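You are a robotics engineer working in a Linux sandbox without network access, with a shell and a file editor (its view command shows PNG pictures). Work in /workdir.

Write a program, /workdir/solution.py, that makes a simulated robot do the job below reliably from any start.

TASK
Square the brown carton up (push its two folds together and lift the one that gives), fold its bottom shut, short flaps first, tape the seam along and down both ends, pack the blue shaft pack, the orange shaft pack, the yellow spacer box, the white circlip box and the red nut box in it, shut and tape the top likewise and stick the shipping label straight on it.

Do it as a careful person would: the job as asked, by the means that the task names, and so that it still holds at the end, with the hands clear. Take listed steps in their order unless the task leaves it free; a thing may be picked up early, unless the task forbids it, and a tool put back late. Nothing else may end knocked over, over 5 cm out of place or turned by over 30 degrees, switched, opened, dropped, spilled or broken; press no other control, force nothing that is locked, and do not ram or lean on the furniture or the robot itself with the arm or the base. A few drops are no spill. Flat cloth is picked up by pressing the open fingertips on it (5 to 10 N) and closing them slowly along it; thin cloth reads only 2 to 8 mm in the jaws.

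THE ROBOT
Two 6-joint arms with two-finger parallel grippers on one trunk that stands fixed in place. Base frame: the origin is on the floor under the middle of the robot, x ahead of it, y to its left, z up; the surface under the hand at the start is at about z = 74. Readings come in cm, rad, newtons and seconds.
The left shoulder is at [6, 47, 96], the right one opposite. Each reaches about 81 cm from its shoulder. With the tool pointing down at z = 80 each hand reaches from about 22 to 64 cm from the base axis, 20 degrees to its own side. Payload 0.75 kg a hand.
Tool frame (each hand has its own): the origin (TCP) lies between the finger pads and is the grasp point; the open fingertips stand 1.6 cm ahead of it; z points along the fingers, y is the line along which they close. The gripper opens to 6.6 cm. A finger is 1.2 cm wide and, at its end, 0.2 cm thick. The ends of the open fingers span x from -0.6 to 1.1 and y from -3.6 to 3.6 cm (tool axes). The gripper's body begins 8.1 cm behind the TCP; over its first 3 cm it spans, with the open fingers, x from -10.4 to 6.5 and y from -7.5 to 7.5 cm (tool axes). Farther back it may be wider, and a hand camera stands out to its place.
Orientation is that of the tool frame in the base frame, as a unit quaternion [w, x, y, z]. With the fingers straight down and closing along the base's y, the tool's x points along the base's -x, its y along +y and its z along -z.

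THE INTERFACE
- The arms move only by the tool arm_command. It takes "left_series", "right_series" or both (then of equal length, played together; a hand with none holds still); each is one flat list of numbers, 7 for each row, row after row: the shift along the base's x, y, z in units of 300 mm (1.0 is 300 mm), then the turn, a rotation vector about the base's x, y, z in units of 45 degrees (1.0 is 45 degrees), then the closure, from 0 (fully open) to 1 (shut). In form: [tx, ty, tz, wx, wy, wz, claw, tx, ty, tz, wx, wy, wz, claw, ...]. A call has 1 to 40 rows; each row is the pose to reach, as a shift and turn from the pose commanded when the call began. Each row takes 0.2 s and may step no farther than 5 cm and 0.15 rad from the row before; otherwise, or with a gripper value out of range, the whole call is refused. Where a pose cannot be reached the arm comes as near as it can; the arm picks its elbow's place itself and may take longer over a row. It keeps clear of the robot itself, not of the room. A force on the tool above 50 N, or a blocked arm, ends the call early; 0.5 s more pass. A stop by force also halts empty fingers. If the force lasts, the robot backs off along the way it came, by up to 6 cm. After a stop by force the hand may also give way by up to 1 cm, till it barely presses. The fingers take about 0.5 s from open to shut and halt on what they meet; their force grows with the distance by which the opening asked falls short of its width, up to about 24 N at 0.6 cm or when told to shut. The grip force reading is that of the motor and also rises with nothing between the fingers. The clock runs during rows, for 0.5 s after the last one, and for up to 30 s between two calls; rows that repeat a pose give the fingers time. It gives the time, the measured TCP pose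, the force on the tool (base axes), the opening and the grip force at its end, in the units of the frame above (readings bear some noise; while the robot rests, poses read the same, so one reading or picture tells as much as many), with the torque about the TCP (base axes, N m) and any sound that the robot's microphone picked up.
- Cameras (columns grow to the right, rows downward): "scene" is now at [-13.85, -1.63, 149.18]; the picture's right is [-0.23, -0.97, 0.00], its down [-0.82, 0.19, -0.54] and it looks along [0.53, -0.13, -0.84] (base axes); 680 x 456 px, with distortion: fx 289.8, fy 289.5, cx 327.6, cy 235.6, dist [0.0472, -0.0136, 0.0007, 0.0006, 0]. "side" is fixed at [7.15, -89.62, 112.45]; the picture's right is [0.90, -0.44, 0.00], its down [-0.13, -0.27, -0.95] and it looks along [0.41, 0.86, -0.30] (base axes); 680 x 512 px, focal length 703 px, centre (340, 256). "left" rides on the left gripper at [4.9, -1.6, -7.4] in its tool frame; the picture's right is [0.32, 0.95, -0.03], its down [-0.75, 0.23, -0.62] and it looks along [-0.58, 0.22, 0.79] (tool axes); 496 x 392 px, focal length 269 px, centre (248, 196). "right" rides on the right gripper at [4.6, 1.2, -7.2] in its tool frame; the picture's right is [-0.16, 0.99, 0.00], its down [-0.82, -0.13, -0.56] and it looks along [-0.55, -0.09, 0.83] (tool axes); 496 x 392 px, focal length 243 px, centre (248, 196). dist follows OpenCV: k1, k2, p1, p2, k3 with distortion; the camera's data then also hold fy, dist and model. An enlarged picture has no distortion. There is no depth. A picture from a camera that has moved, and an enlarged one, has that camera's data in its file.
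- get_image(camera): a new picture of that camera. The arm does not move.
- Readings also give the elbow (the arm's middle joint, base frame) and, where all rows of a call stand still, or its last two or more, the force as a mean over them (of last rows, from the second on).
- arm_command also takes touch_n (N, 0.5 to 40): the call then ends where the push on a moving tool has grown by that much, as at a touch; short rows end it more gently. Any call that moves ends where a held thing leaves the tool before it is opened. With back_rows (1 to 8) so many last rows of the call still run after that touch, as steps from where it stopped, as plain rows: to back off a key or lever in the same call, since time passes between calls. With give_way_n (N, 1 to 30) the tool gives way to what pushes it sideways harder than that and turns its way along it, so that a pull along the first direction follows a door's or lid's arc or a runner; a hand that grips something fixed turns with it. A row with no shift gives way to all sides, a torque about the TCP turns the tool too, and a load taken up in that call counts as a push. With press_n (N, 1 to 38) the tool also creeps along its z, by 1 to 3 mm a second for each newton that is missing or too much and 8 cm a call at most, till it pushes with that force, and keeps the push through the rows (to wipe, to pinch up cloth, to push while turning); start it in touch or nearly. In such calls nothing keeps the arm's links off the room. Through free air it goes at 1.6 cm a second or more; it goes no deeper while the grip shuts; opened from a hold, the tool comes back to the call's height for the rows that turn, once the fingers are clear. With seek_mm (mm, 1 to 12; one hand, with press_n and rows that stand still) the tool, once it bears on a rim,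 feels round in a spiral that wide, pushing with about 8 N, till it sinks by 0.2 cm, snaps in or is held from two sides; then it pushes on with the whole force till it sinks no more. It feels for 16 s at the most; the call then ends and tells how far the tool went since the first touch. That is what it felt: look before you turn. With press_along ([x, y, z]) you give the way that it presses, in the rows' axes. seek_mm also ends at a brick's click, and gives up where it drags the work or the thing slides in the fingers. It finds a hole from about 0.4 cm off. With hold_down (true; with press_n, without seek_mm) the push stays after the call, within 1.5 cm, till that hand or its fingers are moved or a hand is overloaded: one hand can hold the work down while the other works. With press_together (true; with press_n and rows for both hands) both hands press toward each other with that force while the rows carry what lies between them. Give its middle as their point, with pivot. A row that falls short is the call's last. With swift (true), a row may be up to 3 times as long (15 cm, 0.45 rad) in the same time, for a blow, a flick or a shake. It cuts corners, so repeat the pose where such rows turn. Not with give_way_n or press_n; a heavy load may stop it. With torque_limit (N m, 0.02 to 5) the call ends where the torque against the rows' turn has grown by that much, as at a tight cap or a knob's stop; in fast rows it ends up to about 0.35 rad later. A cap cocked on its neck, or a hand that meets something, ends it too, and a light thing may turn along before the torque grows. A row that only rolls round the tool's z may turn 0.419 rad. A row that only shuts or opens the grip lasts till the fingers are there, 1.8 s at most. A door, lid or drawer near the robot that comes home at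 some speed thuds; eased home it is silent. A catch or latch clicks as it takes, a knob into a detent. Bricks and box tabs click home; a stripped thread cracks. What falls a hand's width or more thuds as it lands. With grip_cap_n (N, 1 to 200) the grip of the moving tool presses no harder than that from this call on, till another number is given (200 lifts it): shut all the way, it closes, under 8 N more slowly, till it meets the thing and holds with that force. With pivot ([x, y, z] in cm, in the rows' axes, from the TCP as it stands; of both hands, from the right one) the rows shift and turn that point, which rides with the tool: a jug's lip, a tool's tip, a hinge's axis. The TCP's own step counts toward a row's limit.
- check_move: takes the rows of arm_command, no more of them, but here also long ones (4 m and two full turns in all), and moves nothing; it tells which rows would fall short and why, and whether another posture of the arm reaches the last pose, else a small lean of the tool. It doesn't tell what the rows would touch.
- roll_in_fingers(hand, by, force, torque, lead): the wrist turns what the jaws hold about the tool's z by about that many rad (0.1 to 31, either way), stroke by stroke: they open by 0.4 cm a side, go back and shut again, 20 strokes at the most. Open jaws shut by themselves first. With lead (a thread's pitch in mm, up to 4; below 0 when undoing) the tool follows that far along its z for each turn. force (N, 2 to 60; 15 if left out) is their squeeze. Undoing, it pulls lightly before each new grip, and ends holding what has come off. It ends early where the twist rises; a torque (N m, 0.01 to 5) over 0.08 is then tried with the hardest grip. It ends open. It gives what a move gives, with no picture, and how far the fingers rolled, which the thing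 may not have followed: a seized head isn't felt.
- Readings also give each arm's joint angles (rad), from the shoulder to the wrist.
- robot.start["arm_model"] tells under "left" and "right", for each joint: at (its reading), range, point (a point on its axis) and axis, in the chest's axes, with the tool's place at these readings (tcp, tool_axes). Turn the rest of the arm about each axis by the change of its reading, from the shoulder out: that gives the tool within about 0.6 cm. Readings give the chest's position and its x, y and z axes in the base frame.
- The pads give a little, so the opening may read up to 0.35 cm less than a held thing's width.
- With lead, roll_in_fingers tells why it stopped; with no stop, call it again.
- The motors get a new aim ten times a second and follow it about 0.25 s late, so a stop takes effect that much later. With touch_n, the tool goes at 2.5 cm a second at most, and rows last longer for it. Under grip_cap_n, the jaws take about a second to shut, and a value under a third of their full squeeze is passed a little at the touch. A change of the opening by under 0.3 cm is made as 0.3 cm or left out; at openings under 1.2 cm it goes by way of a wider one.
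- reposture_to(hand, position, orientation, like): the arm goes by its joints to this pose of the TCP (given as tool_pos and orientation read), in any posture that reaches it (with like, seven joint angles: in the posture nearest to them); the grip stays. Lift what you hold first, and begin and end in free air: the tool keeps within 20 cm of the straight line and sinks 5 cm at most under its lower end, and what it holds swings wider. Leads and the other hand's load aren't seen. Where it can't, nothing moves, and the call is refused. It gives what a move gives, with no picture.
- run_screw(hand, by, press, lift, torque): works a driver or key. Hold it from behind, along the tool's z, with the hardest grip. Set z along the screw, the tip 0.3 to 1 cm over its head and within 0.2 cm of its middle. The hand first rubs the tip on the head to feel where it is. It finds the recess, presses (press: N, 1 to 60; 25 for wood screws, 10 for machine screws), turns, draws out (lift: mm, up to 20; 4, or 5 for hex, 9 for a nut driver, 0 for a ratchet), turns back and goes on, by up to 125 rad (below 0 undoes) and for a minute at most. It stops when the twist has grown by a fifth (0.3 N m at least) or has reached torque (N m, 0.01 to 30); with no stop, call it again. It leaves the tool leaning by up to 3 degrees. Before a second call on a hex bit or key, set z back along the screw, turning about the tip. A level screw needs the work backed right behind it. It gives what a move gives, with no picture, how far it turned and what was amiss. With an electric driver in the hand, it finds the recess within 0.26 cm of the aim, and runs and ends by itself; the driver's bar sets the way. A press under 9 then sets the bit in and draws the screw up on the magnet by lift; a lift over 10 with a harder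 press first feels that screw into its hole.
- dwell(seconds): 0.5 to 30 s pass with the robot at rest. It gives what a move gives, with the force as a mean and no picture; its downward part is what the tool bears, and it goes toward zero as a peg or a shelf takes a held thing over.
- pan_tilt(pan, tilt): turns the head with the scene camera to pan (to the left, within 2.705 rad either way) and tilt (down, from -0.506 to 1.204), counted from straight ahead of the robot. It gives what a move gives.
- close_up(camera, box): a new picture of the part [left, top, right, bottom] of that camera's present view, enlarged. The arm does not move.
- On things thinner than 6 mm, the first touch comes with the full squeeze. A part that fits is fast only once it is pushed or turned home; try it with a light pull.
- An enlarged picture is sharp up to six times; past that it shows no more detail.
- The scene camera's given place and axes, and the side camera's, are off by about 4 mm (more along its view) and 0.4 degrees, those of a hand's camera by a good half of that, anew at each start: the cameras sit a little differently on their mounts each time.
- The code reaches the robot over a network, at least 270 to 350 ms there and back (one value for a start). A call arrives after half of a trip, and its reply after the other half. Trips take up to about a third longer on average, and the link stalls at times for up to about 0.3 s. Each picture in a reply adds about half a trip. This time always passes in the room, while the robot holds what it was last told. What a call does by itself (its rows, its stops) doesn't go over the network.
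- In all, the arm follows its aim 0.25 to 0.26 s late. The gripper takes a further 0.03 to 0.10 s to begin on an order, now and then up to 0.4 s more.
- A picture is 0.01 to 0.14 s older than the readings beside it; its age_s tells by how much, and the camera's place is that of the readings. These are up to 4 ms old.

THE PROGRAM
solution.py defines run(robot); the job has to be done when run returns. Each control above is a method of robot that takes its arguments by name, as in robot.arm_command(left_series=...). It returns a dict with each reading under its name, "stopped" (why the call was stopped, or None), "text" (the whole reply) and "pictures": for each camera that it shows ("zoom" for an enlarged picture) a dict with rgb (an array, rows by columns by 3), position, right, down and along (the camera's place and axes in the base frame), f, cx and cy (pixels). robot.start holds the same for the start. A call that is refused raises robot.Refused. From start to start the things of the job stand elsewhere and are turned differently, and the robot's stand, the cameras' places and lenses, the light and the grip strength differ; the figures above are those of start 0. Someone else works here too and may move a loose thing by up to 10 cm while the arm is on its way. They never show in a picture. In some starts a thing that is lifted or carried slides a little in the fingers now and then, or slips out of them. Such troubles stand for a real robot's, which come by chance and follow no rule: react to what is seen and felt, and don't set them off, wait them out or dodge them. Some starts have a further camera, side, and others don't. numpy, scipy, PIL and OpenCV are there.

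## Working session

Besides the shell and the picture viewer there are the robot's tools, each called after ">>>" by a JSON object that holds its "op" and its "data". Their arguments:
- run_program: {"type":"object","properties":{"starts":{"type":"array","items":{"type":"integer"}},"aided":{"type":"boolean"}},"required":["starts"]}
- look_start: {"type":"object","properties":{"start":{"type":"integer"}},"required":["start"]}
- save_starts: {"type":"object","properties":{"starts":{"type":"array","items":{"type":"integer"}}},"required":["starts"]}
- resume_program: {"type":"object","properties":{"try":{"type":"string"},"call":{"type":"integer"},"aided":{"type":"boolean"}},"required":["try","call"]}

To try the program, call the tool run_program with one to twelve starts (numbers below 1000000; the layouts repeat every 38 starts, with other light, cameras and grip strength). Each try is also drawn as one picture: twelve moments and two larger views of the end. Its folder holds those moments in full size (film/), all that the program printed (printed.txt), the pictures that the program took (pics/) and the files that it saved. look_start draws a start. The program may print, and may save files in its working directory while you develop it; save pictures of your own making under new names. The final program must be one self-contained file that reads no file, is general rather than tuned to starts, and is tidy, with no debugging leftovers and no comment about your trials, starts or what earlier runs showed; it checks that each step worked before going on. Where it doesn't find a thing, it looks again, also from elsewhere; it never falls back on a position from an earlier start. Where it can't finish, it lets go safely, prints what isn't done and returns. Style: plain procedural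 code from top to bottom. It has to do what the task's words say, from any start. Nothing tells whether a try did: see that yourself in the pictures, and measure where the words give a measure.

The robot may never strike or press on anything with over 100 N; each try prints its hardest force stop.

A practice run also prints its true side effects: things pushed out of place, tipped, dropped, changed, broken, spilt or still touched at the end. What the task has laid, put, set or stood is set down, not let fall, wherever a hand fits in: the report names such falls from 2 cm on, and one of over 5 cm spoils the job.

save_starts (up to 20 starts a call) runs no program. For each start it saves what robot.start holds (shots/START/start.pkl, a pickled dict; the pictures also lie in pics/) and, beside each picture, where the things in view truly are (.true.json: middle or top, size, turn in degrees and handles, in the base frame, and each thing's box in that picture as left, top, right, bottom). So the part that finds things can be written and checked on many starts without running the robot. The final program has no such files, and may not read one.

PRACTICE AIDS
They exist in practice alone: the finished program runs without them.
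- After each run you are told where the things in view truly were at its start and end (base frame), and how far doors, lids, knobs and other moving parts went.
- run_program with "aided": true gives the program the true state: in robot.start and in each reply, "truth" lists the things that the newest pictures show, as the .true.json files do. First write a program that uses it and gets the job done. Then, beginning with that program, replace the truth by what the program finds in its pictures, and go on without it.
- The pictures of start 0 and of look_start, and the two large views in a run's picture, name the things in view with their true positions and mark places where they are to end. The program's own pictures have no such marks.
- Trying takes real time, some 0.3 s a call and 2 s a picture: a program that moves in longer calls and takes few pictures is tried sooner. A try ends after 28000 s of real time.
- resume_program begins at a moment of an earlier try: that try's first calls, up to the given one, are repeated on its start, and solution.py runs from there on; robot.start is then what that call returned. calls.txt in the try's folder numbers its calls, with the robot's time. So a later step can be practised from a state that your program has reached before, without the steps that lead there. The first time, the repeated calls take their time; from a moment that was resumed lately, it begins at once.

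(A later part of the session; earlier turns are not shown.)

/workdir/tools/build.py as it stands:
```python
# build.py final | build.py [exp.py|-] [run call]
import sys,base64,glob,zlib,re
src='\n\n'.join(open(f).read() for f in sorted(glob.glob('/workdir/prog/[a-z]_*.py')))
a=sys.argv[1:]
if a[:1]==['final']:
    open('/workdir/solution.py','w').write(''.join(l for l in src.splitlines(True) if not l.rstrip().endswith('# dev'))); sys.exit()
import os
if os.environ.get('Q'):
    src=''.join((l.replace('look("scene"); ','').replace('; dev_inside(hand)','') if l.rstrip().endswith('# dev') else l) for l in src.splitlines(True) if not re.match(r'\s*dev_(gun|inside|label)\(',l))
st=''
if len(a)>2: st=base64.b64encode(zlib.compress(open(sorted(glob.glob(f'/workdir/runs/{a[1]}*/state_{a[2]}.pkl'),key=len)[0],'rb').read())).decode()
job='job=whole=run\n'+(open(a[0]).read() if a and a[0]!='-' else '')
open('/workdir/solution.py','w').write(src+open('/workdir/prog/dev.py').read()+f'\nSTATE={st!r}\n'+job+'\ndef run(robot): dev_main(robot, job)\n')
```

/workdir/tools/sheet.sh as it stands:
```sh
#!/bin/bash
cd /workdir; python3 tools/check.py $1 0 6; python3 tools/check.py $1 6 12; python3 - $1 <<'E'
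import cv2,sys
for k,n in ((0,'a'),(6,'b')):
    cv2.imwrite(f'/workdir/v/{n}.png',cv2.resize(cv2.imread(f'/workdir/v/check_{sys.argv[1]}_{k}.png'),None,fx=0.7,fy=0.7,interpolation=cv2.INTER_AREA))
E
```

>>> {"op": "run_program", "data": {"starts": [254941,883262,402910,892050,872155,233111,585183,270734,514695,517552]}}

```text
start 254941: the program ran to its end; ended at 1683 s after 683 calls; force stops 0; side effects: none; picture: runs/177_start254941/film.png
truly, at the start (base frame, cm): brown carton middle [46.4, -18.2, 73.5], turned -108.0 degrees; blue shaft pack middle [66.9, -14.9, 74.5], turned -89.0 degrees; brown carton inside top [42.1, -16.9, 81.6], turned -108.0 degrees; orange shaft pack middle [59.4, -37.6, 74.5], turned -97.0 degrees; yellow spacer box middle [42.6, 4.3, 75.0], turned -53.0 degrees; white circlip box middle [42.9, 24.3, 75.0], turned -30.0 degrees; red nut box middle [44.8, 13.0, 75.0], turned -11.0 degrees; shipping label middle [65.3, 13.4, 80.6], turned -141.0 degrees; brown carton front bottom flap middle [37.7, -15.5, 73.5], turned to 0.0 degrees (shut 90.0, open 0.0); brown carton back bottom flap middle [32.8, -30.7, 74.4], turned to 0.0 degrees (shut 90.0, open 0.0); brown carton back wall middle [41.5, -33.5, 74.4], turned to 178.0 degrees (shut 90.0, open 0.0); brown carton left bottom flap middle [39.7, -10.3, 74.1], turned to 0.0 degrees (shut 90.0, open 0.0); brown carton left wall middle [48.1, -13.0, 74.1], turned to 2.0 degrees (shut 90.0, open 0.0); brown carton right bottom flap middle [31.5, -36.1, 73.7], turned to -0.0 degrees (shut 90.0, open 0.0); brown carton front top flap middle [55.1, -21.0, 73.5], turned to 0.0 degrees (shut 90.0, open 0.0); brown carton back top flap middle [50.2, -36.3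, 74.4], turned to 0.0 degrees (shut 90.0, open 0.0)
truly, at the end (base frame, cm): brown carton middle [45.2, -11.7, 78.5], turned -51.0 degrees; blue shaft pack middle [41.2, -14.7, 75.4], turned -49.0 degrees; brown carton inside top [38.9, -16.9, 74.1], turned -51.0 degrees; orange shaft pack middle [36.6, -18.4, 75.4], turned 128.0 degrees; yellow spacer box middle [44.5, -23.6, 78.7], turned 129.0 degrees; white circlip box middle [33.5, -10.4, 78.7], turned -51.0 degrees; red nut box middle [38.8, -16.8, 78.7], turned 130.0 degrees; shipping label middle [41.9, -14.2, 83.8], turned -140.0 degrees; red tape gun middle [39.0, -64.6, 76.0], turned 52.0 degrees
truly, parts that move: brown carton front bottom flap turns from 90 (shut) to 0 (open) degrees: 0 at the start, 0 to 90.3 on the way, 90 at the end; brown carton back bottom flap turns from 90 (shut) to 0 (open) degrees: 0 at the start, -0.2 to 90.3 on the way, 90 at the end; brown carton back wall turns from 90 (shut) to 0 (open) degrees: 178 at the start, 45 to 178 on the way, 88 at the end; brown carton left bottom flap turns from 90 (shut) to 0 (open) degrees: 0 at the start, -14.5 to 103.3 on the way, 89.7 at the end; brown carton left wall turns from 90 (shut) to 0 (open) degrees: 2 at the start, 2 to 98.4 on the way, 92 at the end; brown carton right bottom flap turns from 90 (shut) to 0 (open) degrees: -0 at the start, -9.7 to 109 on the way, 89.7 at the end; brown carton front top flap turns from 90 (shut) to 0 (open) degrees: 0 at the start, -9.5 to 90.3 on the way, 90.2 at the end; brown carton back top flap turns from 90 (shut) to 0 (open) degrees: 0 at the start, -9.9 to 90.3 on the way, 90.1 at the end

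start 883262: the program ran to its end; ended at 1632 s after 653 calls; force stops 0; side effects: none; picture: runs/177_start883262/film.png
truly, at the start (base frame, cm): brown carton middle [41.9, 2.9, 74.5], turned -89.0 degrees; blue shaft pack middle [59.0, 10.3, 75.5], turned 95.0 degrees; brown carton inside top [37.5, 2.8, 82.6], turned -89.0 degrees; orange shaft pack middle [62.3, -17.7, 75.5], turned -96.0 degrees; yellow spacer box middle [39.1, 34.8, 75.9], turned 21.0 degrees; white circlip box middle [30.5, 29.1, 75.9], turned 78.0 degrees; red nut box middle [47.6, 24.7, 75.9], turned -15.0 degrees; shipping label middle [50.9, 36.1, 81.6], turned -89.0 degrees; label feeder middle [53.5, 36.1, 77.8], turned -89.0 degrees; brown carton front bottom flap middle [32.8, 2.7, 74.5], turned to 0.0 degrees (shut 90.0, open 0.0); brown carton left wall middle [41.8, 8.4, 75.1], turned to 2.0 degrees (shut 90.0, open 0.0); brown carton back bottom flap middle [33.2, -13.3, 75.4], turned to 0.0 degrees (shut 90.0, open 0.0); brown carton left bottom flap middle [33.1, 8.2, 75.1], turned to 0.0 degrees (shut 90.0, open 0.0); brown carton left top flap middle [50.6, 8.6, 75.1], turned to 0.0 degrees (shut 90.0, open 0.0); brown carton back wall middle [42.3, -13.1, 75.4], turned to 178.0 degrees (shut 90.0, open 0.0); brown carton front top flap middle [51.1, 3.1, 74.5], turned to 0.0 degrees (shut 90.0, open 0.0)
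truly, at the end (base frame, cm): brown carton middle [44.1, -11.9, 79.5], turned -52.0 degrees; blue shaft pack middle [35.2, -18.6, 76.4], turned 131.0 degrees; brown carton inside top [37.6, -16.9, 75.1], turned -52.0 degrees; orange shaft pack middle [39.5, -15.5, 76.4], turned -49.0 degrees; yellow spacer box middle [42.9, -23.7, 79.6], turned -52.0 degrees; white circlip box middle [32.6, -10.3, 79.6], turned -52.0 degrees; red nut box middle [37.7, -16.9, 79.6], turned 127.0 degrees; shipping label middle [40.6, -14.7, 84.8], turned -142.0 degrees; red tape gun middle [46.1, -43.7, 77.0], turned -29.0 degrees
truly, parts that move: brown carton front bottom flap turns from 90 (shut) to 0 (open) degrees: 0 at the start, 0 to 90.3 on the way, 90 at the end; brown carton left wall turns from 90 (shut) to 0 (open) degrees: 2 at the start, 2 to 99.3 on the way, 91.1 at the end; brown carton back bottom flap turns from 90 (shut) to 0 (open) degrees: 0 at the start, 0 to 90.3 on the way, 90 at the end; brown carton left bottom flap turns from 90 (shut) to 0 (open) degrees: 0 at the start, -16.1 to 101.5 on the way, 89.7 at the end; brown carton left top flap turns from 90 (shut) to 0 (open) degrees: 0 at the start, -15.1 to 100.8 on the way, 89.9 at the end; brown carton back wall turns from 90 (shut) to 0 (open) degrees: 178 at the start, 45 to 178 on the way, 88.9 at the end; brown carton front top flap turns from 90 (shut) to 0 (open) degrees: 0 at the start, -9.9 to 90.3 on the way, 90.2 at the end; brown carton back top flap turns from 90 (shut) to 0 (open) degrees: 0 at the start, -9.6 to 90.3 on the way, 90.1 at the end

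start 402910: the program ran to its end; ended at 1702 s after 667 calls; force stops 0; side effects: none; picture: runs/177_start402910/film.png
truly, at the start (base frame, cm): brown carton middle [42.0, -2.5, 74.9], turned -80.0 degrees; blue shaft pack middle [63.4, -21.8, 75.9], turned 95.0 degrees; brown carton inside top [37.7, -3.3, 83.1], turned -80.0 degrees; orange shaft pack middle [58.3, 9.8, 75.9], turned 97.0 degrees; yellow spacer box middle [32.0, 36.4, 76.4], turned -99.0 degrees; white circlip box middle [43.3, 18.8, 76.4], turned -48.0 degrees; red nut box middle [27.1, 21.4, 76.4], turned -143.0 degrees; shipping label middle [45.7, 31.7, 82.1], turned -80.0 degrees; brown carton front bottom flap middle [33.1, -4.1, 74.9], turned to 0.0 degrees (shut 90.0, open 0.0); brown carton left bottom flap middle [32.4, 1.4, 75.6], turned to 0.0 degrees (shut 90.0, open 0.0); brown carton left wall middle [41.1, 3.0, 75.6], turned to 2.0 degrees (shut 90.0, open 0.0); brown carton back bottom flap middle [35.9, -19.8, 75.9], turned to 0.0 degrees (shut 90.0, open 0.0); label feeder middle [48.2, 32.2, 78.3], turned -80.0 degrees; brown carton back wall middle [44.9, -18.2, 75.9], turned to 178.0 degrees (shut 90.0, open 0.0); brown carton front top flap middle [51.0, -0.8, 74.9], turned to 0.0 degrees (shut 90.0, open 0.0); brown carton left top flap middle [49.7, 4.5, 75.6], turned to 0.0 degrees (shut 90.0, open 0.0)
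truly, at the end (base frame, cm): brown carton middle [43.9, -12.3, 80.0], turned -52.0 degrees; blue shaft pack middle [35.3, -19.0, 76.9], turned -52.0 degrees; brown carton inside top [37.4, -17.3, 75.5], turned -52.0 degrees; orange shaft pack middle [39.4, -15.6, 76.9], turned 128.0 degrees; yellow spacer box middle [42.7, -24.1, 80.1], turned -52.0 degrees; white circlip box middle [32.1, -10.9, 80.1], turned -52.0 degrees; red nut box middle [37.2, -17.6, 80.1], turned -52.0 degrees; shipping label middle [40.2, -15.0, 85.2], turned -141.0 degrees
truly, parts that move: brown carton front bottom flap turns from 90 (shut) to 0 (open) degrees: 0 at the start, 0 to 90.3 on the way, 90 at the end; brown carton left bottom flap turns from 90 (shut) to 0 (open) degrees: 0 at the start, -15.8 to 101.9 on the way, 89.7 at the end; brown carton left wall turns from 90 (shut) to 0 (open) degrees: 2 at the start, 2 to 99.8 on the way, 91.1 at the end; brown carton back bottom flap turns from 90 (shut) to 0 (open) degrees: 0 at the start, -0.1 to 90.3 on the way, 90 at the end; brown carton back wall turns from 90 (shut) to 0 (open) degrees: 178 at the start, 45 to 178 on the way, 88.9 at the end; brown carton front top flap turns from 90 (shut) to 0 (open) degrees: 0 at the start, -9.5 to 90.3 on the way, 90.2 at the end; brown carton left top flap turns from 90 (shut) to 0 (open) degrees: 0 at the start, -14.6 to 102.5 on the way, 89.9 at the end; brown carton right bottom flap turns from 90 (shut) to 0 (open) degrees: -0 at the start, -10.5 to 108.4 on the way, 89.7 at the end

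start 892050: the program ran to its end; ended at 1667 s after 664 calls; force stops 0; side effects: none; picture: runs/177_start892050/film.png
truly, at the start (base frame, cm): brown carton middle [36.7, -8.2, 74.2], turned -94.0 degrees; blue shaft pack middle [55.3, -0.3, 75.2], turned -95.0 degrees; brown carton inside top [32.2, -7.9, 82.4], turned -94.0 degrees; orange shaft pack middle [54.6, -30.7, 75.2], turned -88.0 degrees; yellow spacer box middle [45.1, 12.3, 75.6], turned -38.0 degrees; white circlip box middle [31.0, 12.9, 75.6], turned -176.0 degrees; red nut box middle [32.3, 32.5, 75.6], turned 102.0 degrees; shipping label middle [48.8, 24.0, 81.3], turned -94.0 degrees; label feeder middle [51.4, 23.8, 77.6], turned -94.0 degrees; brown carton left wall middle [37.1, -2.7, 74.9], turned to 2.0 degrees (shut 90.0, open 0.0); brown carton left bottom flap middle [28.3, -2.1, 74.9], turned to 0.0 degrees (shut 90.0, open 0.0); brown carton left top flap middle [45.8, -3.4, 74.9], turned to 0.0 degrees (shut 90.0, open 0.0); brown carton back wall middle [35.5, -24.2, 75.2], turned to 178.0 degrees (shut 90.0, open 0.0); brown carton front bottom flap middle [27.5, -7.5, 74.2], turned to 0.0 degrees (shut 90.0, open 0.0); brown carton back bottom flap middle [26.4, -23.5, 75.2], turned to 0.0 degrees (shut 90.0, open 0.0); brown carton front top flap middle [45.8, -8.9, 74.2], turned to 0.0 degrees (shut 90.0, open 0.0)
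truly, at the end (base frame, cm): brown carton middle [42.3, -12.1, 79.3], turned -52.0 degrees; blue shaft pack middle [33.6, -18.8, 76.2], turned 128.0 degrees; brown carton inside top [35.8, -17.1, 74.8], turned -52.0 degrees; orange shaft pack middle [37.9, -15.5, 76.2], turned 128.0 degrees; yellow spacer box middle [41.2, -23.5, 79.3], turned 128.0 degrees; white circlip box middle [30.9, -10.4, 79.3], turned -53.0 degrees; red nut box middle [36.1, -17.1, 79.3], turned -53.0 degrees; shipping label middle [39.0, -14.7, 84.5], turned -141.0 degrees; red tape gun middle [37.9, -53.5, 76.7], turned 53.0 degrees
truly, parts that move: brown carton left wall turns from 90 (shut) to 0 (open) degrees: 2 at the start, 2 to 99.1 on the way, 90.7 at the end; brown carton left bottom flap turns from 90 (shut) to 0 (open) degrees: 0 at the start, -15.6 to 105.3 on the way, 89.7 at the end; brown carton left top flap turns from 90 (shut) to 0 (open) degrees: 0 at the start, -15.7 to 104.2 on the way, 89.9 at the end; brown carton back wall turns from 90 (shut) to 0 (open) degrees: 178 at the start, 45 to 178 on the way, 89.3 at the end; brown carton front bottom flap turns from 90 (shut) to 0 (open) degrees: 0 at the start, 0 to 90.3 on the way, 90 at the end; brown carton back bottom flap turns from 90 (shut) to 0 (open) degrees: 0 at the start, 0 to 90.3 on the way, 90 at the end; brown carton front top flap turns from 90 (shut) to 0 (open) degrees: 0 at the start, -10.3 to 90.3 on the way, 90.2 at the end; brown carton back top flap turns from 90 (shut) to 0 (open) degrees: 0 at the start, -9.7 to 90.3 on the way, 90.1 at the end

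start 872155: the program ran to its end; ended at 1928 s after 803 calls; force stops 0; side effects: none; picture: runs/177_start872155/film.png
truly, at the start (base frame, cm): blue shaft pack middle [64.0, -22.3, 76.3], turned 103.0 degrees; brown carton inside top [35.4, -7.5, 83.4], turned -85.0 degrees; orange shaft pack middle [62.1, 11.0, 76.3], turned -84.0 degrees; yellow spacer box middle [32.0, 18.1, 76.8], turned -3.0 degrees; white circlip box middle [37.8, 31.8, 76.8], turned 14.0 degrees; red nut box middle [44.1, 17.8, 76.8], turned -136.0 degrees; shipping label middle [49.2, 30.8, 82.4], turned -85.0 degrees; label feeder middle [51.8, 31.0, 78.6], turned -85.0 degrees; brown carton front bottom flap middle [30.8, -7.9, 75.2], turned to 0.0 degrees (shut 90.0, open 0.0); brown carton left bottom flap middle [30.6, -2.4, 75.9], turned to 0.0 degrees (shut 90.0, open 0.0); brown carton left wall middle [39.3, -1.6, 75.9], turned to 2.0 degrees (shut 90.0, open 0.0); brown carton back bottom flap middle [32.3, -23.9, 76.2], turned to 0.0 degrees (shut 90.0, open 0.0); brown carton back wall middle [41.4, -23.0, 76.2], turned to 178.0 degrees (shut 90.0, open 0.0); brown carton right bottom flap middle [33.2, -29.3, 75.5], turned to -0.0 degrees (shut 90.0, open 0.0); brown carton left top flap middle [48.1, -0.8, 75.9], turned to 0.0 degrees (shut 90.0, open 0.0); brown carton front top flap middle [49.0, -6.2, 75.2], turned to 0.0 degrees (shut 90.0, open 0.0)
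truly, at the end (base frame, cm): brown carton middle [44.1, -11.9, 80.3], turned -52.0 degrees; blue shaft pack middle [35.5, -18.5, 77.2], turned -51.0 degrees; brown carton inside top [37.6, -16.9, 75.8], turned -52.0 degrees; orange shaft pack middle [39.6, -15.2, 77.3], turned -52.0 degrees; yellow spacer box middle [43.0, -24.2, 80.7], turned -52.0 degrees; white circlip box middle [32.5, -10.6, 80.7], turned 128.0 degrees; red nut box middle [37.8, -17.3, 80.7], turned 128.0 degrees; shipping label middle [40.7, -14.7, 85.6], turned -142.0 degrees; red tape gun middle [48.2, -52.5, 77.8], turned -1.0 degrees
truly, parts that move: brown carton front bottom flap turns from 90 (shut) to 0 (open) degrees: 0 at the start, 0 to 90.3 on the way, 90 at the end; brown carton left bottom flap turns from 90 (shut) to 0 (open) degrees: 0 at the start, -16.3 to 105 on the way, 89.7 at the end; brown carton left wall turns from 90 (shut) to 0 (open) degrees: 2 at the start, 2 to 98.5 on the way, 90 at the end; brown carton back bottom flap turns from 90 (shut) to 0 (open) degrees: 0 at the start, 0 to 90.3 on the way, 90 at the end; brown carton back wall turns from 90 (shut) to 0 (open) degrees: 178 at the start, 45 to 178 on the way, 90 at the end; brown carton right bottom flap turns from 90 (shut) to 0 (open) degrees: -0 at the start, -10.2 to 108.9 on the way, 89.7 at the end; brown carton left top flap turns from 90 (shut) to 0 (open) degrees: 0 at the start, -15 to 104.3 on the way, 89.9 at the end; brown carton front top flap turns from 90 (shut) to 0 (open) degrees: 0 at the start, -10.1 to 90.3 on the way, 90.2 at the end
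Trouble in packing the blue shaft pack: stopped in row 7 (right hand): the arm was blocked; the commanded pose is now the measured one.

start 233111: the program ran to its end; ended at 1638 s after 672 calls; force stops 0; side effects: none; picture: runs/177_start233111/film.png
truly, at the start (base frame, cm): brown carton middle [44.0, -22.2, 75.2], turned -111.0 degrees; blue shaft pack middle [67.8, -17.3, 76.2], turned -114.0 degrees; brown carton inside top [39.8, -20.6, 83.3], turned -111.0 degrees; orange shaft pack middle [58.6, -42.1, 76.2], turned -92.0 degrees; yellow spacer box middle [34.0, 0.0, 76.8], turned -98.0 degrees; white circlip box middle [43.8, 18.2, 76.6], turned -158.0 degrees; red nut box middle [44.5, 9.2, 76.6], turned -81.0 degrees; shipping label middle [59.4, 11.2, 82.3], turned -79.0 degrees; brown carton back wall middle [38.4, -37.1, 76.1], turned to 178.0 degrees (shut 90.0, open 0.0); brown carton left wall middle [45.9, -17.0, 75.8], turned to 2.0 degrees (shut 90.0, open 0.0); brown carton front top flap middle [52.6, -25.4, 75.2], turned to 0.0 degrees (shut 90.0, open 0.0); brown carton front bottom flap middle [35.5, -19.0, 75.2], turned to 0.0 degrees (shut 90.0, open 0.0); brown carton back top flap middle [46.9, -40.4, 76.1], turned to 0.0 degrees (shut 90.0, open 0.0); brown carton left top flap middle [54.1, -20.1, 75.8], turned to 0.0 degrees (shut 90.0, open 0.0); brown carton back bottom flap middle [29.8, -33.9, 76.1], turned to 0.0 degrees (shut 90.0, open 0.0); brown carton left bottom flap middle [37.8, -13.9, 75.8], turned to 0.0 degrees (shut 90.0, open 0.0)
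truly, at the end (base frame, cm): brown carton middle [45.2, -12.4, 80.2], turned -51.0 degrees; blue shaft pack middle [36.6, -19.0, 77.1], turned -50.0 degrees; brown carton inside top [38.8, -17.5, 75.8], turned -51.0 degrees; orange shaft pack middle [40.7, -15.8, 77.1], turned -51.0 degrees; yellow spacer box middle [33.6, -10.8, 80.4], turned 128.0 degrees; white circlip box middle [38.7, -17.0, 80.4], turned -52.0 degrees; red nut box middle [44.1, -24.1, 80.4], turned 129.0 degrees; shipping label middle [41.7, -14.9, 85.5], turned -140.0 degrees; red tape gun middle [41.9, -64.9, 77.7], turned 34.0 degrees
truly, parts that move: brown carton back wall turns from 90 (shut) to 0 (open) degrees: 178 at the start, 45 to 178 on the way, 87.9 at the end; brown carton left wall turns from 90 (shut) to 0 (open) degrees: 2 at the start, 2 to 100.2 on the way, 92.1 at the end; brown carton front top flap turns from 90 (shut) to 0 (open) degrees: 0 at the start, -8.9 to 90.3 on the way, 90.3 at the end; brown carton front bottom flap turns from 90 (shut) to 0 (open) degrees: 0 at the start, 0 to 90.3 on the way, 90 at the end; brown carton back top flap turns from 90 (shut) to 0 (open) degrees: 0 at the start, -9.8 to 90.3 on the way, 90.1 at the end; brown carton left top flap turns from 90 (shut) to 0 (open) degrees: 0 at the start, -15.4 to 102.8 on the way, 90 at the end; brown carton back bottom flap turns from 90 (shut) to 0 (open) degrees: 0 at the start, 0 to 90.3 on the way, 90 at the end; brown carton left bottom flap turns from 90 (shut) to 0 (open) degrees: 0 at the start, -14.2 to 104.2 on the way, 89.7 at the end

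start 585183: the program ran to its end; ended at 1941 s after 787 calls; force stops 0; side effects: none; picture: runs/177_start585183/film.png
truly, at the start (base frame, cm): brown carton middle [48.4, -5.8, 73.6], turned -93.0 degrees; blue shaft pack middle [67.6, 14.1, 74.7], turned -85.0 degrees; brown carton inside top [43.9, -5.6, 81.8], turned -93.0 degrees; orange shaft pack middle [70.0, -17.9, 74.7], turned -90.0 degrees; yellow spacer box middle [33.0, 18.1, 75.1], turned -167.0 degrees; white circlip box middle [37.0, 27.0, 75.1], turned -19.0 degrees; red nut box middle [37.2, 37.3, 75.1], turned 32.0 degrees; shipping label middle [50.6, 33.3, 80.8], turned -114.0 degrees; label feeder middle [53.0, 32.2, 77.0], turned -114.0 degrees; brown carton front bottom flap middle [39.2, -5.3, 73.6], turned to 0.0 degrees (shut 90.0, open 0.0); brown carton left bottom flap middle [39.9, 0.1, 74.3], turned to 0.0 degrees (shut 90.0, open 0.0); brown carton back bottom flap middle [38.5, -21.3, 74.6], turned to 0.0 degrees (shut 90.0, open 0.0); brown carton left wall middle [48.6, -0.3, 74.3], turned to 2.0 degrees (shut 90.0, open 0.0); brown carton right bottom flap middle [38.6, -26.8, 73.9], turned to -0.0 degrees (shut 90.0, open 0.0); brown carton back wall middle [47.6, -21.7, 74.6], turned to 178.0 degrees (shut 90.0, open 0.0); brown carton left top flap middle [57.3, -0.7, 74.3], turned to 0.0 degrees (shut 90.0, open 0.0)
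truly, at the end (base frame, cm): brown carton middle [47.6, -10.9, 78.7], turned -52.0 degrees; blue shaft pack middle [43.3, -13.7, 75.6], turned 131.0 degrees; brown carton inside top [41.2, -16.0, 74.2], turned -52.0 degrees; orange shaft pack middle [39.1, -17.3, 75.6], turned -52.0 degrees; yellow spacer box middle [35.8, -9.3, 78.8], turned -52.0 degrees; white circlip box middle [46.5, -22.7, 78.8], turned 128.0 degrees; red nut box middle [41.1, -16.1, 78.8], turned 128.0 degrees; shipping label middle [44.5, -13.5, 84.0], turned -140.0 degrees
truly, parts that move: brown carton front bottom flap turns from 90 (shut) to 0 (open) degrees: 0 at the start, 0 to 90.3 on the way, 90 at the end; brown carton left bottom flap turns from 90 (shut) to 0 (open) degrees: 0 at the start, -15.3 to 103.4 on the way, 89.7 at the end; brown carton back bottom flap turns from 90 (shut) to 0 (open) degrees: 0 at the start, 0 to 90.3 on the way, 90 at the end; brown carton left wall turns from 90 (shut) to 0 (open) degrees: 2 at the start, 2 to 97.5 on the way, 91.9 at the end; brown carton right bottom flap turns from 90 (shut) to 0 (open) degrees: -0 at the start, -10.1 to 108.3 on the way, 89.7 at the end; brown carton back wall turns from 90 (shut) to 0 (open) degrees: 178 at the start, 45 to 178 on the way, 88.1 at the end; brown carton left top flap turns from 90 (shut) to 0 (open) degrees: 0 at the start, -14.8 to 105.1 on the way, 89.9 at the end; brown carton front top flap turns from 90 (shut) to 0 (open) degrees: 0 at the start, -10.5 to 90.3 on the way, 90.2 at the end
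Trouble in making room: the yellow spacer box was moved.

start 270734: the program ran to its end; ended at 1699 s after 682 calls; force stops 0; side effects: none; picture: runs/177_start270734/film.png
truly, at the start (base frame, cm): brown carton middle [47.5, -6.9, 75.3], turned -87.0 degrees; blue shaft pack middle [65.3, -20.6, 76.4], turned 86.0 degrees; brown carton inside top [43.1, -7.2, 83.5], turned -87.0 degrees; orange shaft pack middle [60.6, 10.5, 76.4], turned -60.0 degrees; yellow spacer box middle [36.1, 25.3, 76.8], turned -159.0 degrees; white circlip box middle [31.7, 15.5, 76.8], turned -173.0 degrees; red nut box middle [46.2, 31.1, 76.8], turned -108.0 degrees; shipping label middle [58.0, 30.3, 82.5], turned -80.0 degrees; brown carton left bottom flap middle [38.5, -1.9, 76.0], turned to 0.0 degrees (shut 90.0, open 0.0); brown carton front bottom flap middle [38.4, -7.4, 75.3], turned to 0.0 degrees (shut 90.0, open 0.0); brown carton back bottom flap middle [39.3, -23.4, 76.3], turned to 0.0 degrees (shut 90.0, open 0.0); brown carton left wall middle [47.2, -1.4, 76.0], turned to 2.0 degrees (shut 90.0, open 0.0); brown carton right bottom flap middle [40.0, -28.9, 75.6], turned to -0.0 degrees (shut 90.0, open 0.0); brown carton back wall middle [48.4, -22.9, 76.3], turned to 178.0 degrees (shut 90.0, open 0.0); brown carton left top flap middle [55.9, -0.9, 76.0], turned to 0.0 degrees (shut 90.0, open 0.0); brown carton front top flap middle [56.6, -6.4, 75.3], turned to 0.0 degrees (shut 90.0, open 0.0)
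truly, at the end (base frame, cm): brown carton middle [43.6, -12.1, 80.4], turned -52.0 degrees; blue shaft pack middle [34.8, -18.8, 77.3], turned 129.0 degrees; brown carton inside top [37.1, -17.2, 75.9], turned -52.0 degrees; orange shaft pack middle [39.1, -15.4, 77.3], turned -57.0 degrees; yellow spacer box middle [42.5, -23.9, 80.5], turned -51.0 degrees; white circlip box middle [32.0, -10.6, 80.5], turned 128.0 degrees; red nut box middle [37.2, -17.3, 80.5], turned 129.0 degrees; shipping label middle [40.0, -14.5, 85.7], turned -141.0 degrees
truly, parts that move: brown carton left bottom flap turns from 90 (shut) to 0 (open) degrees: 0 at the start, -14.7 to 104.3 on the way, 89.7 at the end; brown carton front bottom flap turns from 90 (shut) to 0 (open) degrees: 0 at the start, 0 to 90.3 on the way, 90 at the end; brown carton back bottom flap turns from 90 (shut) to 0 (open) degrees: 0 at the start, -0.5 to 90.3 on the way, 90 at the end; brown carton left wall turns from 90 (shut) to 0 (open) degrees: 2 at the start, 2 to 98.5 on the way, 91.3 at the end; brown carton right bottom flap turns from 90 (shut) to 0 (open) degrees: -0 at the start, -10.3 to 110.9 on the way, 89.7 at the end; brown carton back wall turns from 90 (shut) to 0 (open) degrees: 178 at the start, 45 to 178 on the way, 88.7 at the end; brown carton left top flap turns from 90 (shut) to 0 (open) degrees: 0 at the start, -15.3 to 104.2 on the way, 89.9 at the end; brown carton front top flap turns from 90 (shut) to 0 (open) degrees: 0 at the start, -9.5 to 90.3 on the way, 90.2 at the end

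start 514695: the program ran to its end; ended at 1691 s after 680 calls; force stops 0; side effects: none; picture: runs/177_start514695/film.png
truly, at the start (base frame, cm): blue shaft pack middle [53.2, -27.7, 75.0], turned -88.0 degrees; brown carton inside top [31.3, -3.3, 82.2], turned -93.0 degrees; orange shaft pack middle [56.5, 6.9, 75.0], turned 76.0 degrees; yellow spacer box middle [31.8, 19.6, 75.6], turned 159.0 degrees; white circlip box middle [31.5, 32.9, 75.6], turned -97.0 degrees; red nut box middle [48.6, 15.8, 75.7], turned 86.0 degrees; shipping label middle [44.4, 34.0, 81.1], turned -86.0 degrees; label feeder middle [47.0, 34.1, 77.4], turned -86.0 degrees; brown carton front bottom flap middle [26.6, -3.1, 74.0], turned to 0.0 degrees (shut 90.0, open 0.0); brown carton left bottom flap middle [27.2, 2.4, 74.7], turned to 0.0 degrees (shut 90.0, open 0.0); brown carton back bottom flap middle [25.9, -19.1, 74.9], turned to 0.0 degrees (shut 90.0, open 0.0); brown carton left wall middle [36.0, 2.0, 74.7], turned to 2.0 degrees (shut 90.0, open 0.0); brown carton back wall middle [35.0, -19.5, 74.9], turned to 178.0 degrees (shut 90.0, open 0.0); brown carton right bottom flap middle [26.0, -24.6, 74.3], turned to -0.0 degrees (shut 90.0, open 0.0); brown carton front top flap middle [44.8, -3.9, 74.0], turned to 0.0 degrees (shut 90.0, open 0.0); brown carton left top flap middle [44.7, 1.6, 74.7], turned to 0.0 degrees (shut 90.0, open 0.0)
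truly, at the end (base frame, cm): brown carton middle [41.2, -12.2, 79.0], turned -53.0 degrees; blue shaft pack middle [36.8, -15.5, 75.9], turned 127.0 degrees; brown carton inside top [34.6, -17.1, 74.6], turned -53.0 degrees; orange shaft pack middle [32.6, -18.7, 75.9], turned 127.0 degrees; yellow spacer box middle [40.0, -24.1, 79.3], turned -53.0 degrees; white circlip box middle [29.9, -10.4, 79.3], turned -53.0 degrees; red nut box middle [34.8, -17.4, 79.3], turned -53.0 degrees; shipping label middle [37.6, -14.7, 84.3], turned -142.0 degrees; red tape gun middle [40.2, -49.9, 76.5], turned 29.0 degrees
truly, parts that move: brown carton front bottom flap turns from 90 (shut) to 0 (open) degrees: 0 at the start, 0 to 90.3 on the way, 90 at the end; brown carton left bottom flap turns from 90 (shut) to 0 (open) degrees: 0 at the start, -14.9 to 106.2 on the way, 89.7 at the end; brown carton back bottom flap turns from 90 (shut) to 0 (open) degrees: 0 at the start, 0 to 90.3 on the way, 90 at the end; brown carton left wall turns from 90 (shut) to 0 (open) degrees: 2 at the start, 2 to 99.3 on the way, 89.5 at the end; brown carton back wall turns from 90 (shut) to 0 (open) degrees: 178 at the start, 45 to 178 on the way, 90.5 at the end; brown carton right bottom flap turns from 90 (shut) to 0 (open) degrees: -0 at the start, -15.5 to 109.3 on the way, 89.7 at the end; brown carton front top flap turns from 90 (shut) to 0 (open) degrees: 0 at the start, -9.7 to 90.3 on the way, 90.2 at the end; brown carton left top flap turns from 90 (shut) to 0 (open) degrees: 0 at the start, -15.5 to 105.4 on the way, 89.9 at the end
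Trouble in packing the orange shaft pack: stopped in row 13 (left hand): the arm was blocked; the commanded pose is now the measured one.

start 517552: the program ran to its end; ended at 1802 s after 758 calls; force stops 0; side effects: none; picture: runs/177_start517552/film.png
truly, at the start (base frame, cm): brown carton middle [45.8, 2.0, 74.4], turned -83.0 degrees; blue shaft pack middle [66.9, -18.5, 75.4], turned 91.0 degrees; brown carton inside top [41.4, 1.4, 82.6], turned -83.0 degrees; orange shaft pack middle [66.9, 12.1, 75.4], turned 86.0 degrees; yellow spacer box middle [45.1, 41.6, 76.0], turned -65.0 degrees; white circlip box middle [38.8, 26.6, 76.0], turned -20.0 degrees; red nut box middle [34.9, 41.3, 76.0], turned -154.0 degrees; shipping label middle [57.6, 35.2, 81.5], turned -121.0 degrees; brown carton front bottom flap middle [36.7, 0.9, 74.4], turned to 0.0 degrees (shut 90.0, open 0.0); label feeder middle [59.8, 33.9, 77.8], turned -121.0 degrees; brown carton left bottom flap middle [36.5, 6.4, 75.1], turned to 0.0 degrees (shut 90.0, open 0.0); brown carton back bottom flap middle [38.6, -15.0, 75.3], turned to 0.0 degrees (shut 90.0, open 0.0); brown carton left wall middle [45.1, 7.5, 75.1], turned to 2.0 degrees (shut 90.0, open 0.0); brown carton right bottom flap middle [39.7, -20.4, 74.7], turned to -0.0 degrees (shut 90.0, open 0.0); brown carton back wall middle [47.7, -13.9, 75.3], turned to 178.0 degrees (shut 90.0, open 0.0); brown carton right wall middle [48.4, -19.4, 74.7], turned to 2.0 degrees (shut 90.0, open 0.0)
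truly, at the end (base frame, cm): brown carton middle [47.5, -11.0, 79.5], turned -53.0 degrees; blue shaft pack middle [43.1, -14.4, 76.3], turned 127.0 degrees; brown carton inside top [41.0, -15.9, 75.0], turned -53.0 degrees; orange shaft pack middle [39.0, -17.4, 76.3], turned 127.0 degrees; yellow spacer box middle [35.9, -9.4, 79.7], turned -53.0 degrees; white circlip box middle [46.3, -23.0, 79.7], turned 128.0 degrees; red nut box middle [40.9, -16.3, 79.7], turned -53.0 degrees; shipping label middle [44.1, -13.7, 84.7], turned -141.0 degrees
truly, parts that move: brown carton front bottom flap turns from 90 (shut) to 0 (open) degrees: 0 at the start, -1.2 to 90.3 on the way, 90 at the end; brown carton left bottom flap turns from 90 (shut) to 0 (open) degrees: 0 at the start, -14.7 to 104.9 on the way, 89.7 at the end; brown carton back bottom flap turns from 90 (shut) to 0 (open) degrees: 0 at the start, -1.5 to 90.3 on the way, 90 at the end; brown carton left wall turns from 90 (shut) to 0 (open) degrees: 2 at the start, 2 to 98.8 on the way, 90.1 at the end; brown carton right bottom flap turns from 90 (shut) to 0 (open) degrees: -0 at the start, -10.3 to 109 on the way, 89.7 at the end; brown carton back wall turns from 90 (shut) to 0 (open) degrees: 178 at the start, 45 to 178 on the way, 89.9 at the end; brown carton right wall turns from 90 (shut) to 0 (open) degrees: 2 at the start, 2 to 135 on the way, 90.1 at the end; brown carton front top flap turns from 90 (shut) to 0 (open) degrees: 0 at the start, -9.7 to 90.3 on the way, 90.2 at the end
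Trouble in packing the orange shaft pack: the orange shaft pack was moved.
```

```bash
cd /workdir && cp solution.py /tmp/ran.py && python3 tools/build.py final && cmp solution.py /tmp/ran.py && echo "same as the version run"; grep -nE "# dev|truth|pickle|open\(|dev_|ckpt|note\(" solution.py; tools/sheet.sh 177; for d in runs/177_*; do [ -s $d/printed.txt ] && echo "$d: $(cat $d/printed.txt)"; done; grep -n "#" solution.py | grep -v "# -----" | sed 's/.*#/#/' | cut -c1-170
```

```text
same as the version run
runs/177_start514695: Trouble in packing the orange shaft pack: stopped in row 13 (left hand): the arm was blocked; the commanded pose is now the measured one.
runs/177_start517552: Trouble in packing the orange shaft pack: the orange shaft pack was moved.
runs/177_start585183: Trouble in making room: the yellow spacer box was moved.
runs/177_start872155: Trouble in packing the blue shaft pack: stopped in row 7 (right hand): the arm was blocked; the commanded pose is now the measured one.
# the robot and its latest readings
# for each hand: where it was sent, how it is calibrated and what it holds
# what has been found out about the workplace
# where each thing was last seen, as a block: (middle, axes, half sizes)
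# what the arms keep clear of: name -> list of blocks
# a calibration: six joint offsets, the shoulder's shift and its tilt
# Balls (x, y, z from the fingertips, radius) that fill a finger and the rest of the left hand.
# share of the way to the elbow, radius
# Hue range and the ranges of saturation to try, both of log(red / green) and log(green / blue).
# in bright light it is as pale as the carton, but redder
# the carton's inside, its board and its flaps
# above the walls' middle: near, right, far and left flap
# the angles of these flaps
# a label on one of the leaflet's cartons
# such a view tells little about the place along the pack
# nearer than this, the left hand's push would tip the carton over the mat's edge
# from the carton's middle to its end walls
# what hands that work on the carton may come near
# from this corner angle on, a push from above leans the carton over
# with its left fold here, the flat carton suits both arms
# leaning so, the fingers lie along enough of the handle to hold it against the roller's push
# The roller's way over the carton, as rows of u, height and the gun's slant.
# where the tape has to show on the ends
# For a first pass and its repeats: the roller's push, and the height at which it meets the left end. From too high it rides over the edge.
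# a squeeze from the ends squares it again
# Twists and tilts of a hand on an end wall, the easiest first.
# Where things go in the carton, as u, w and the height that they rest on: the packs side by side, the boxes in a row on them.
# boxes that are in the way go as near to here as they can
# Ways to take a pack or box, the easiest first: from which end, and how far the hand leans along it and across it.
# the arm could not raise it
# from its middle to its free edge; how much is pinched; its w on the carton
```

View /workdir/v/a.png

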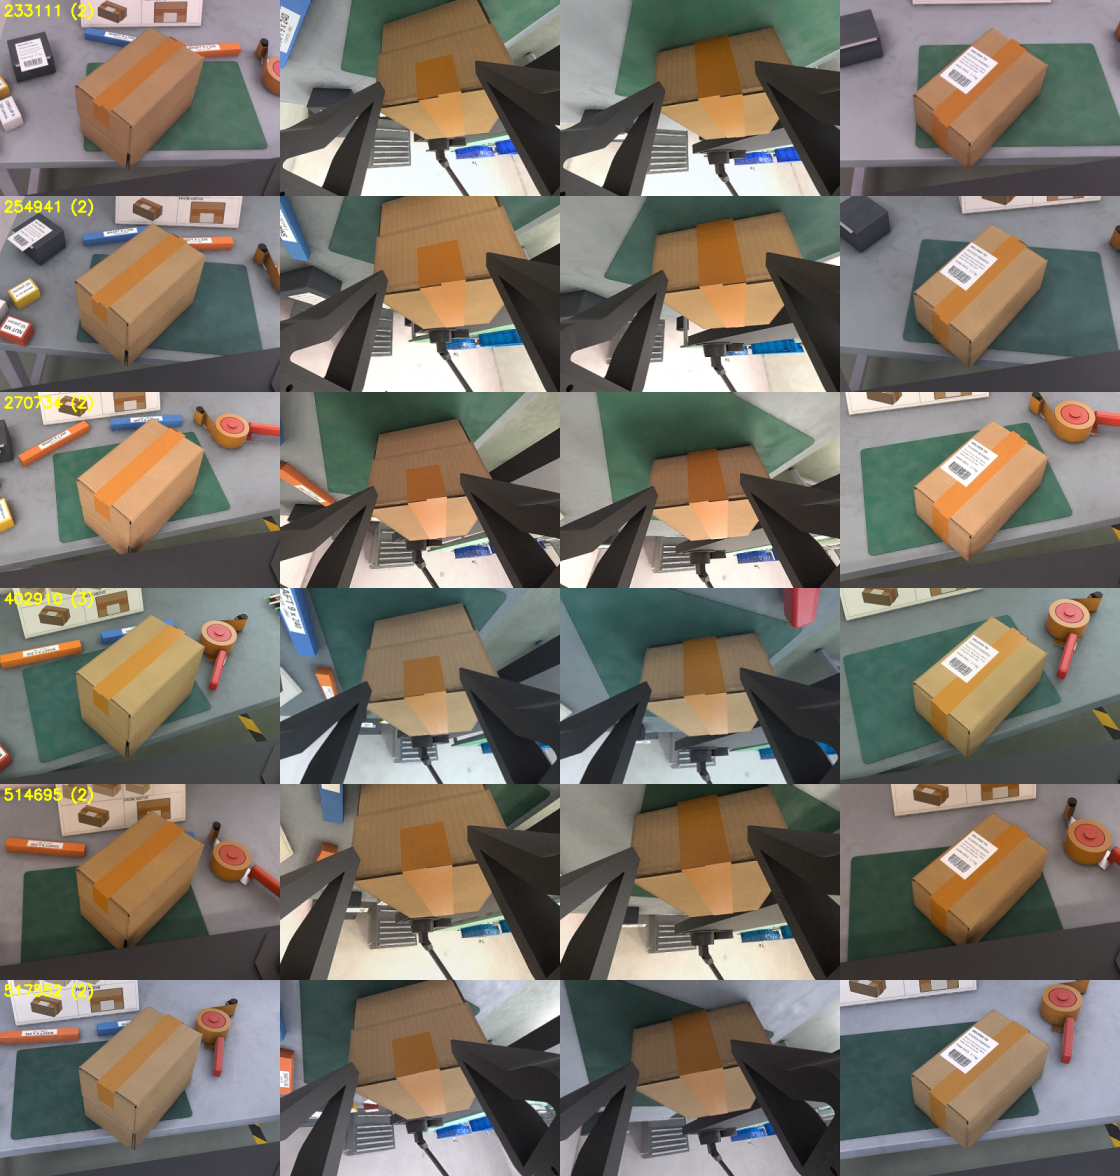

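View /workdir/v/b.png

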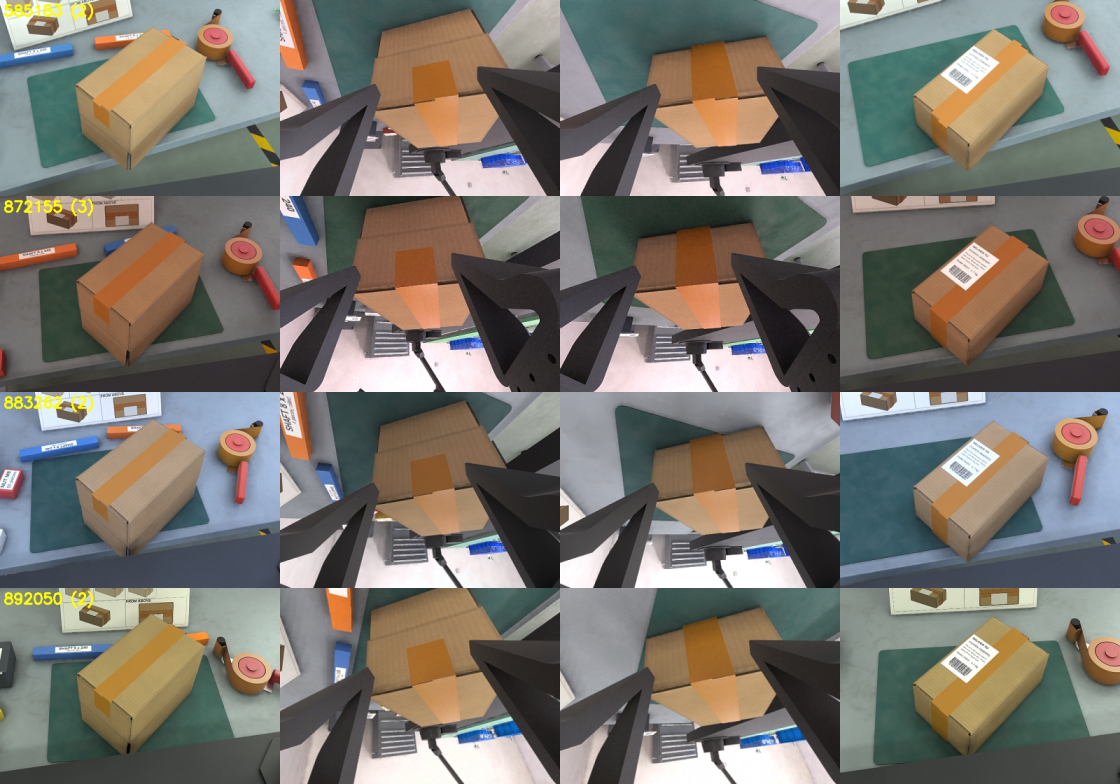

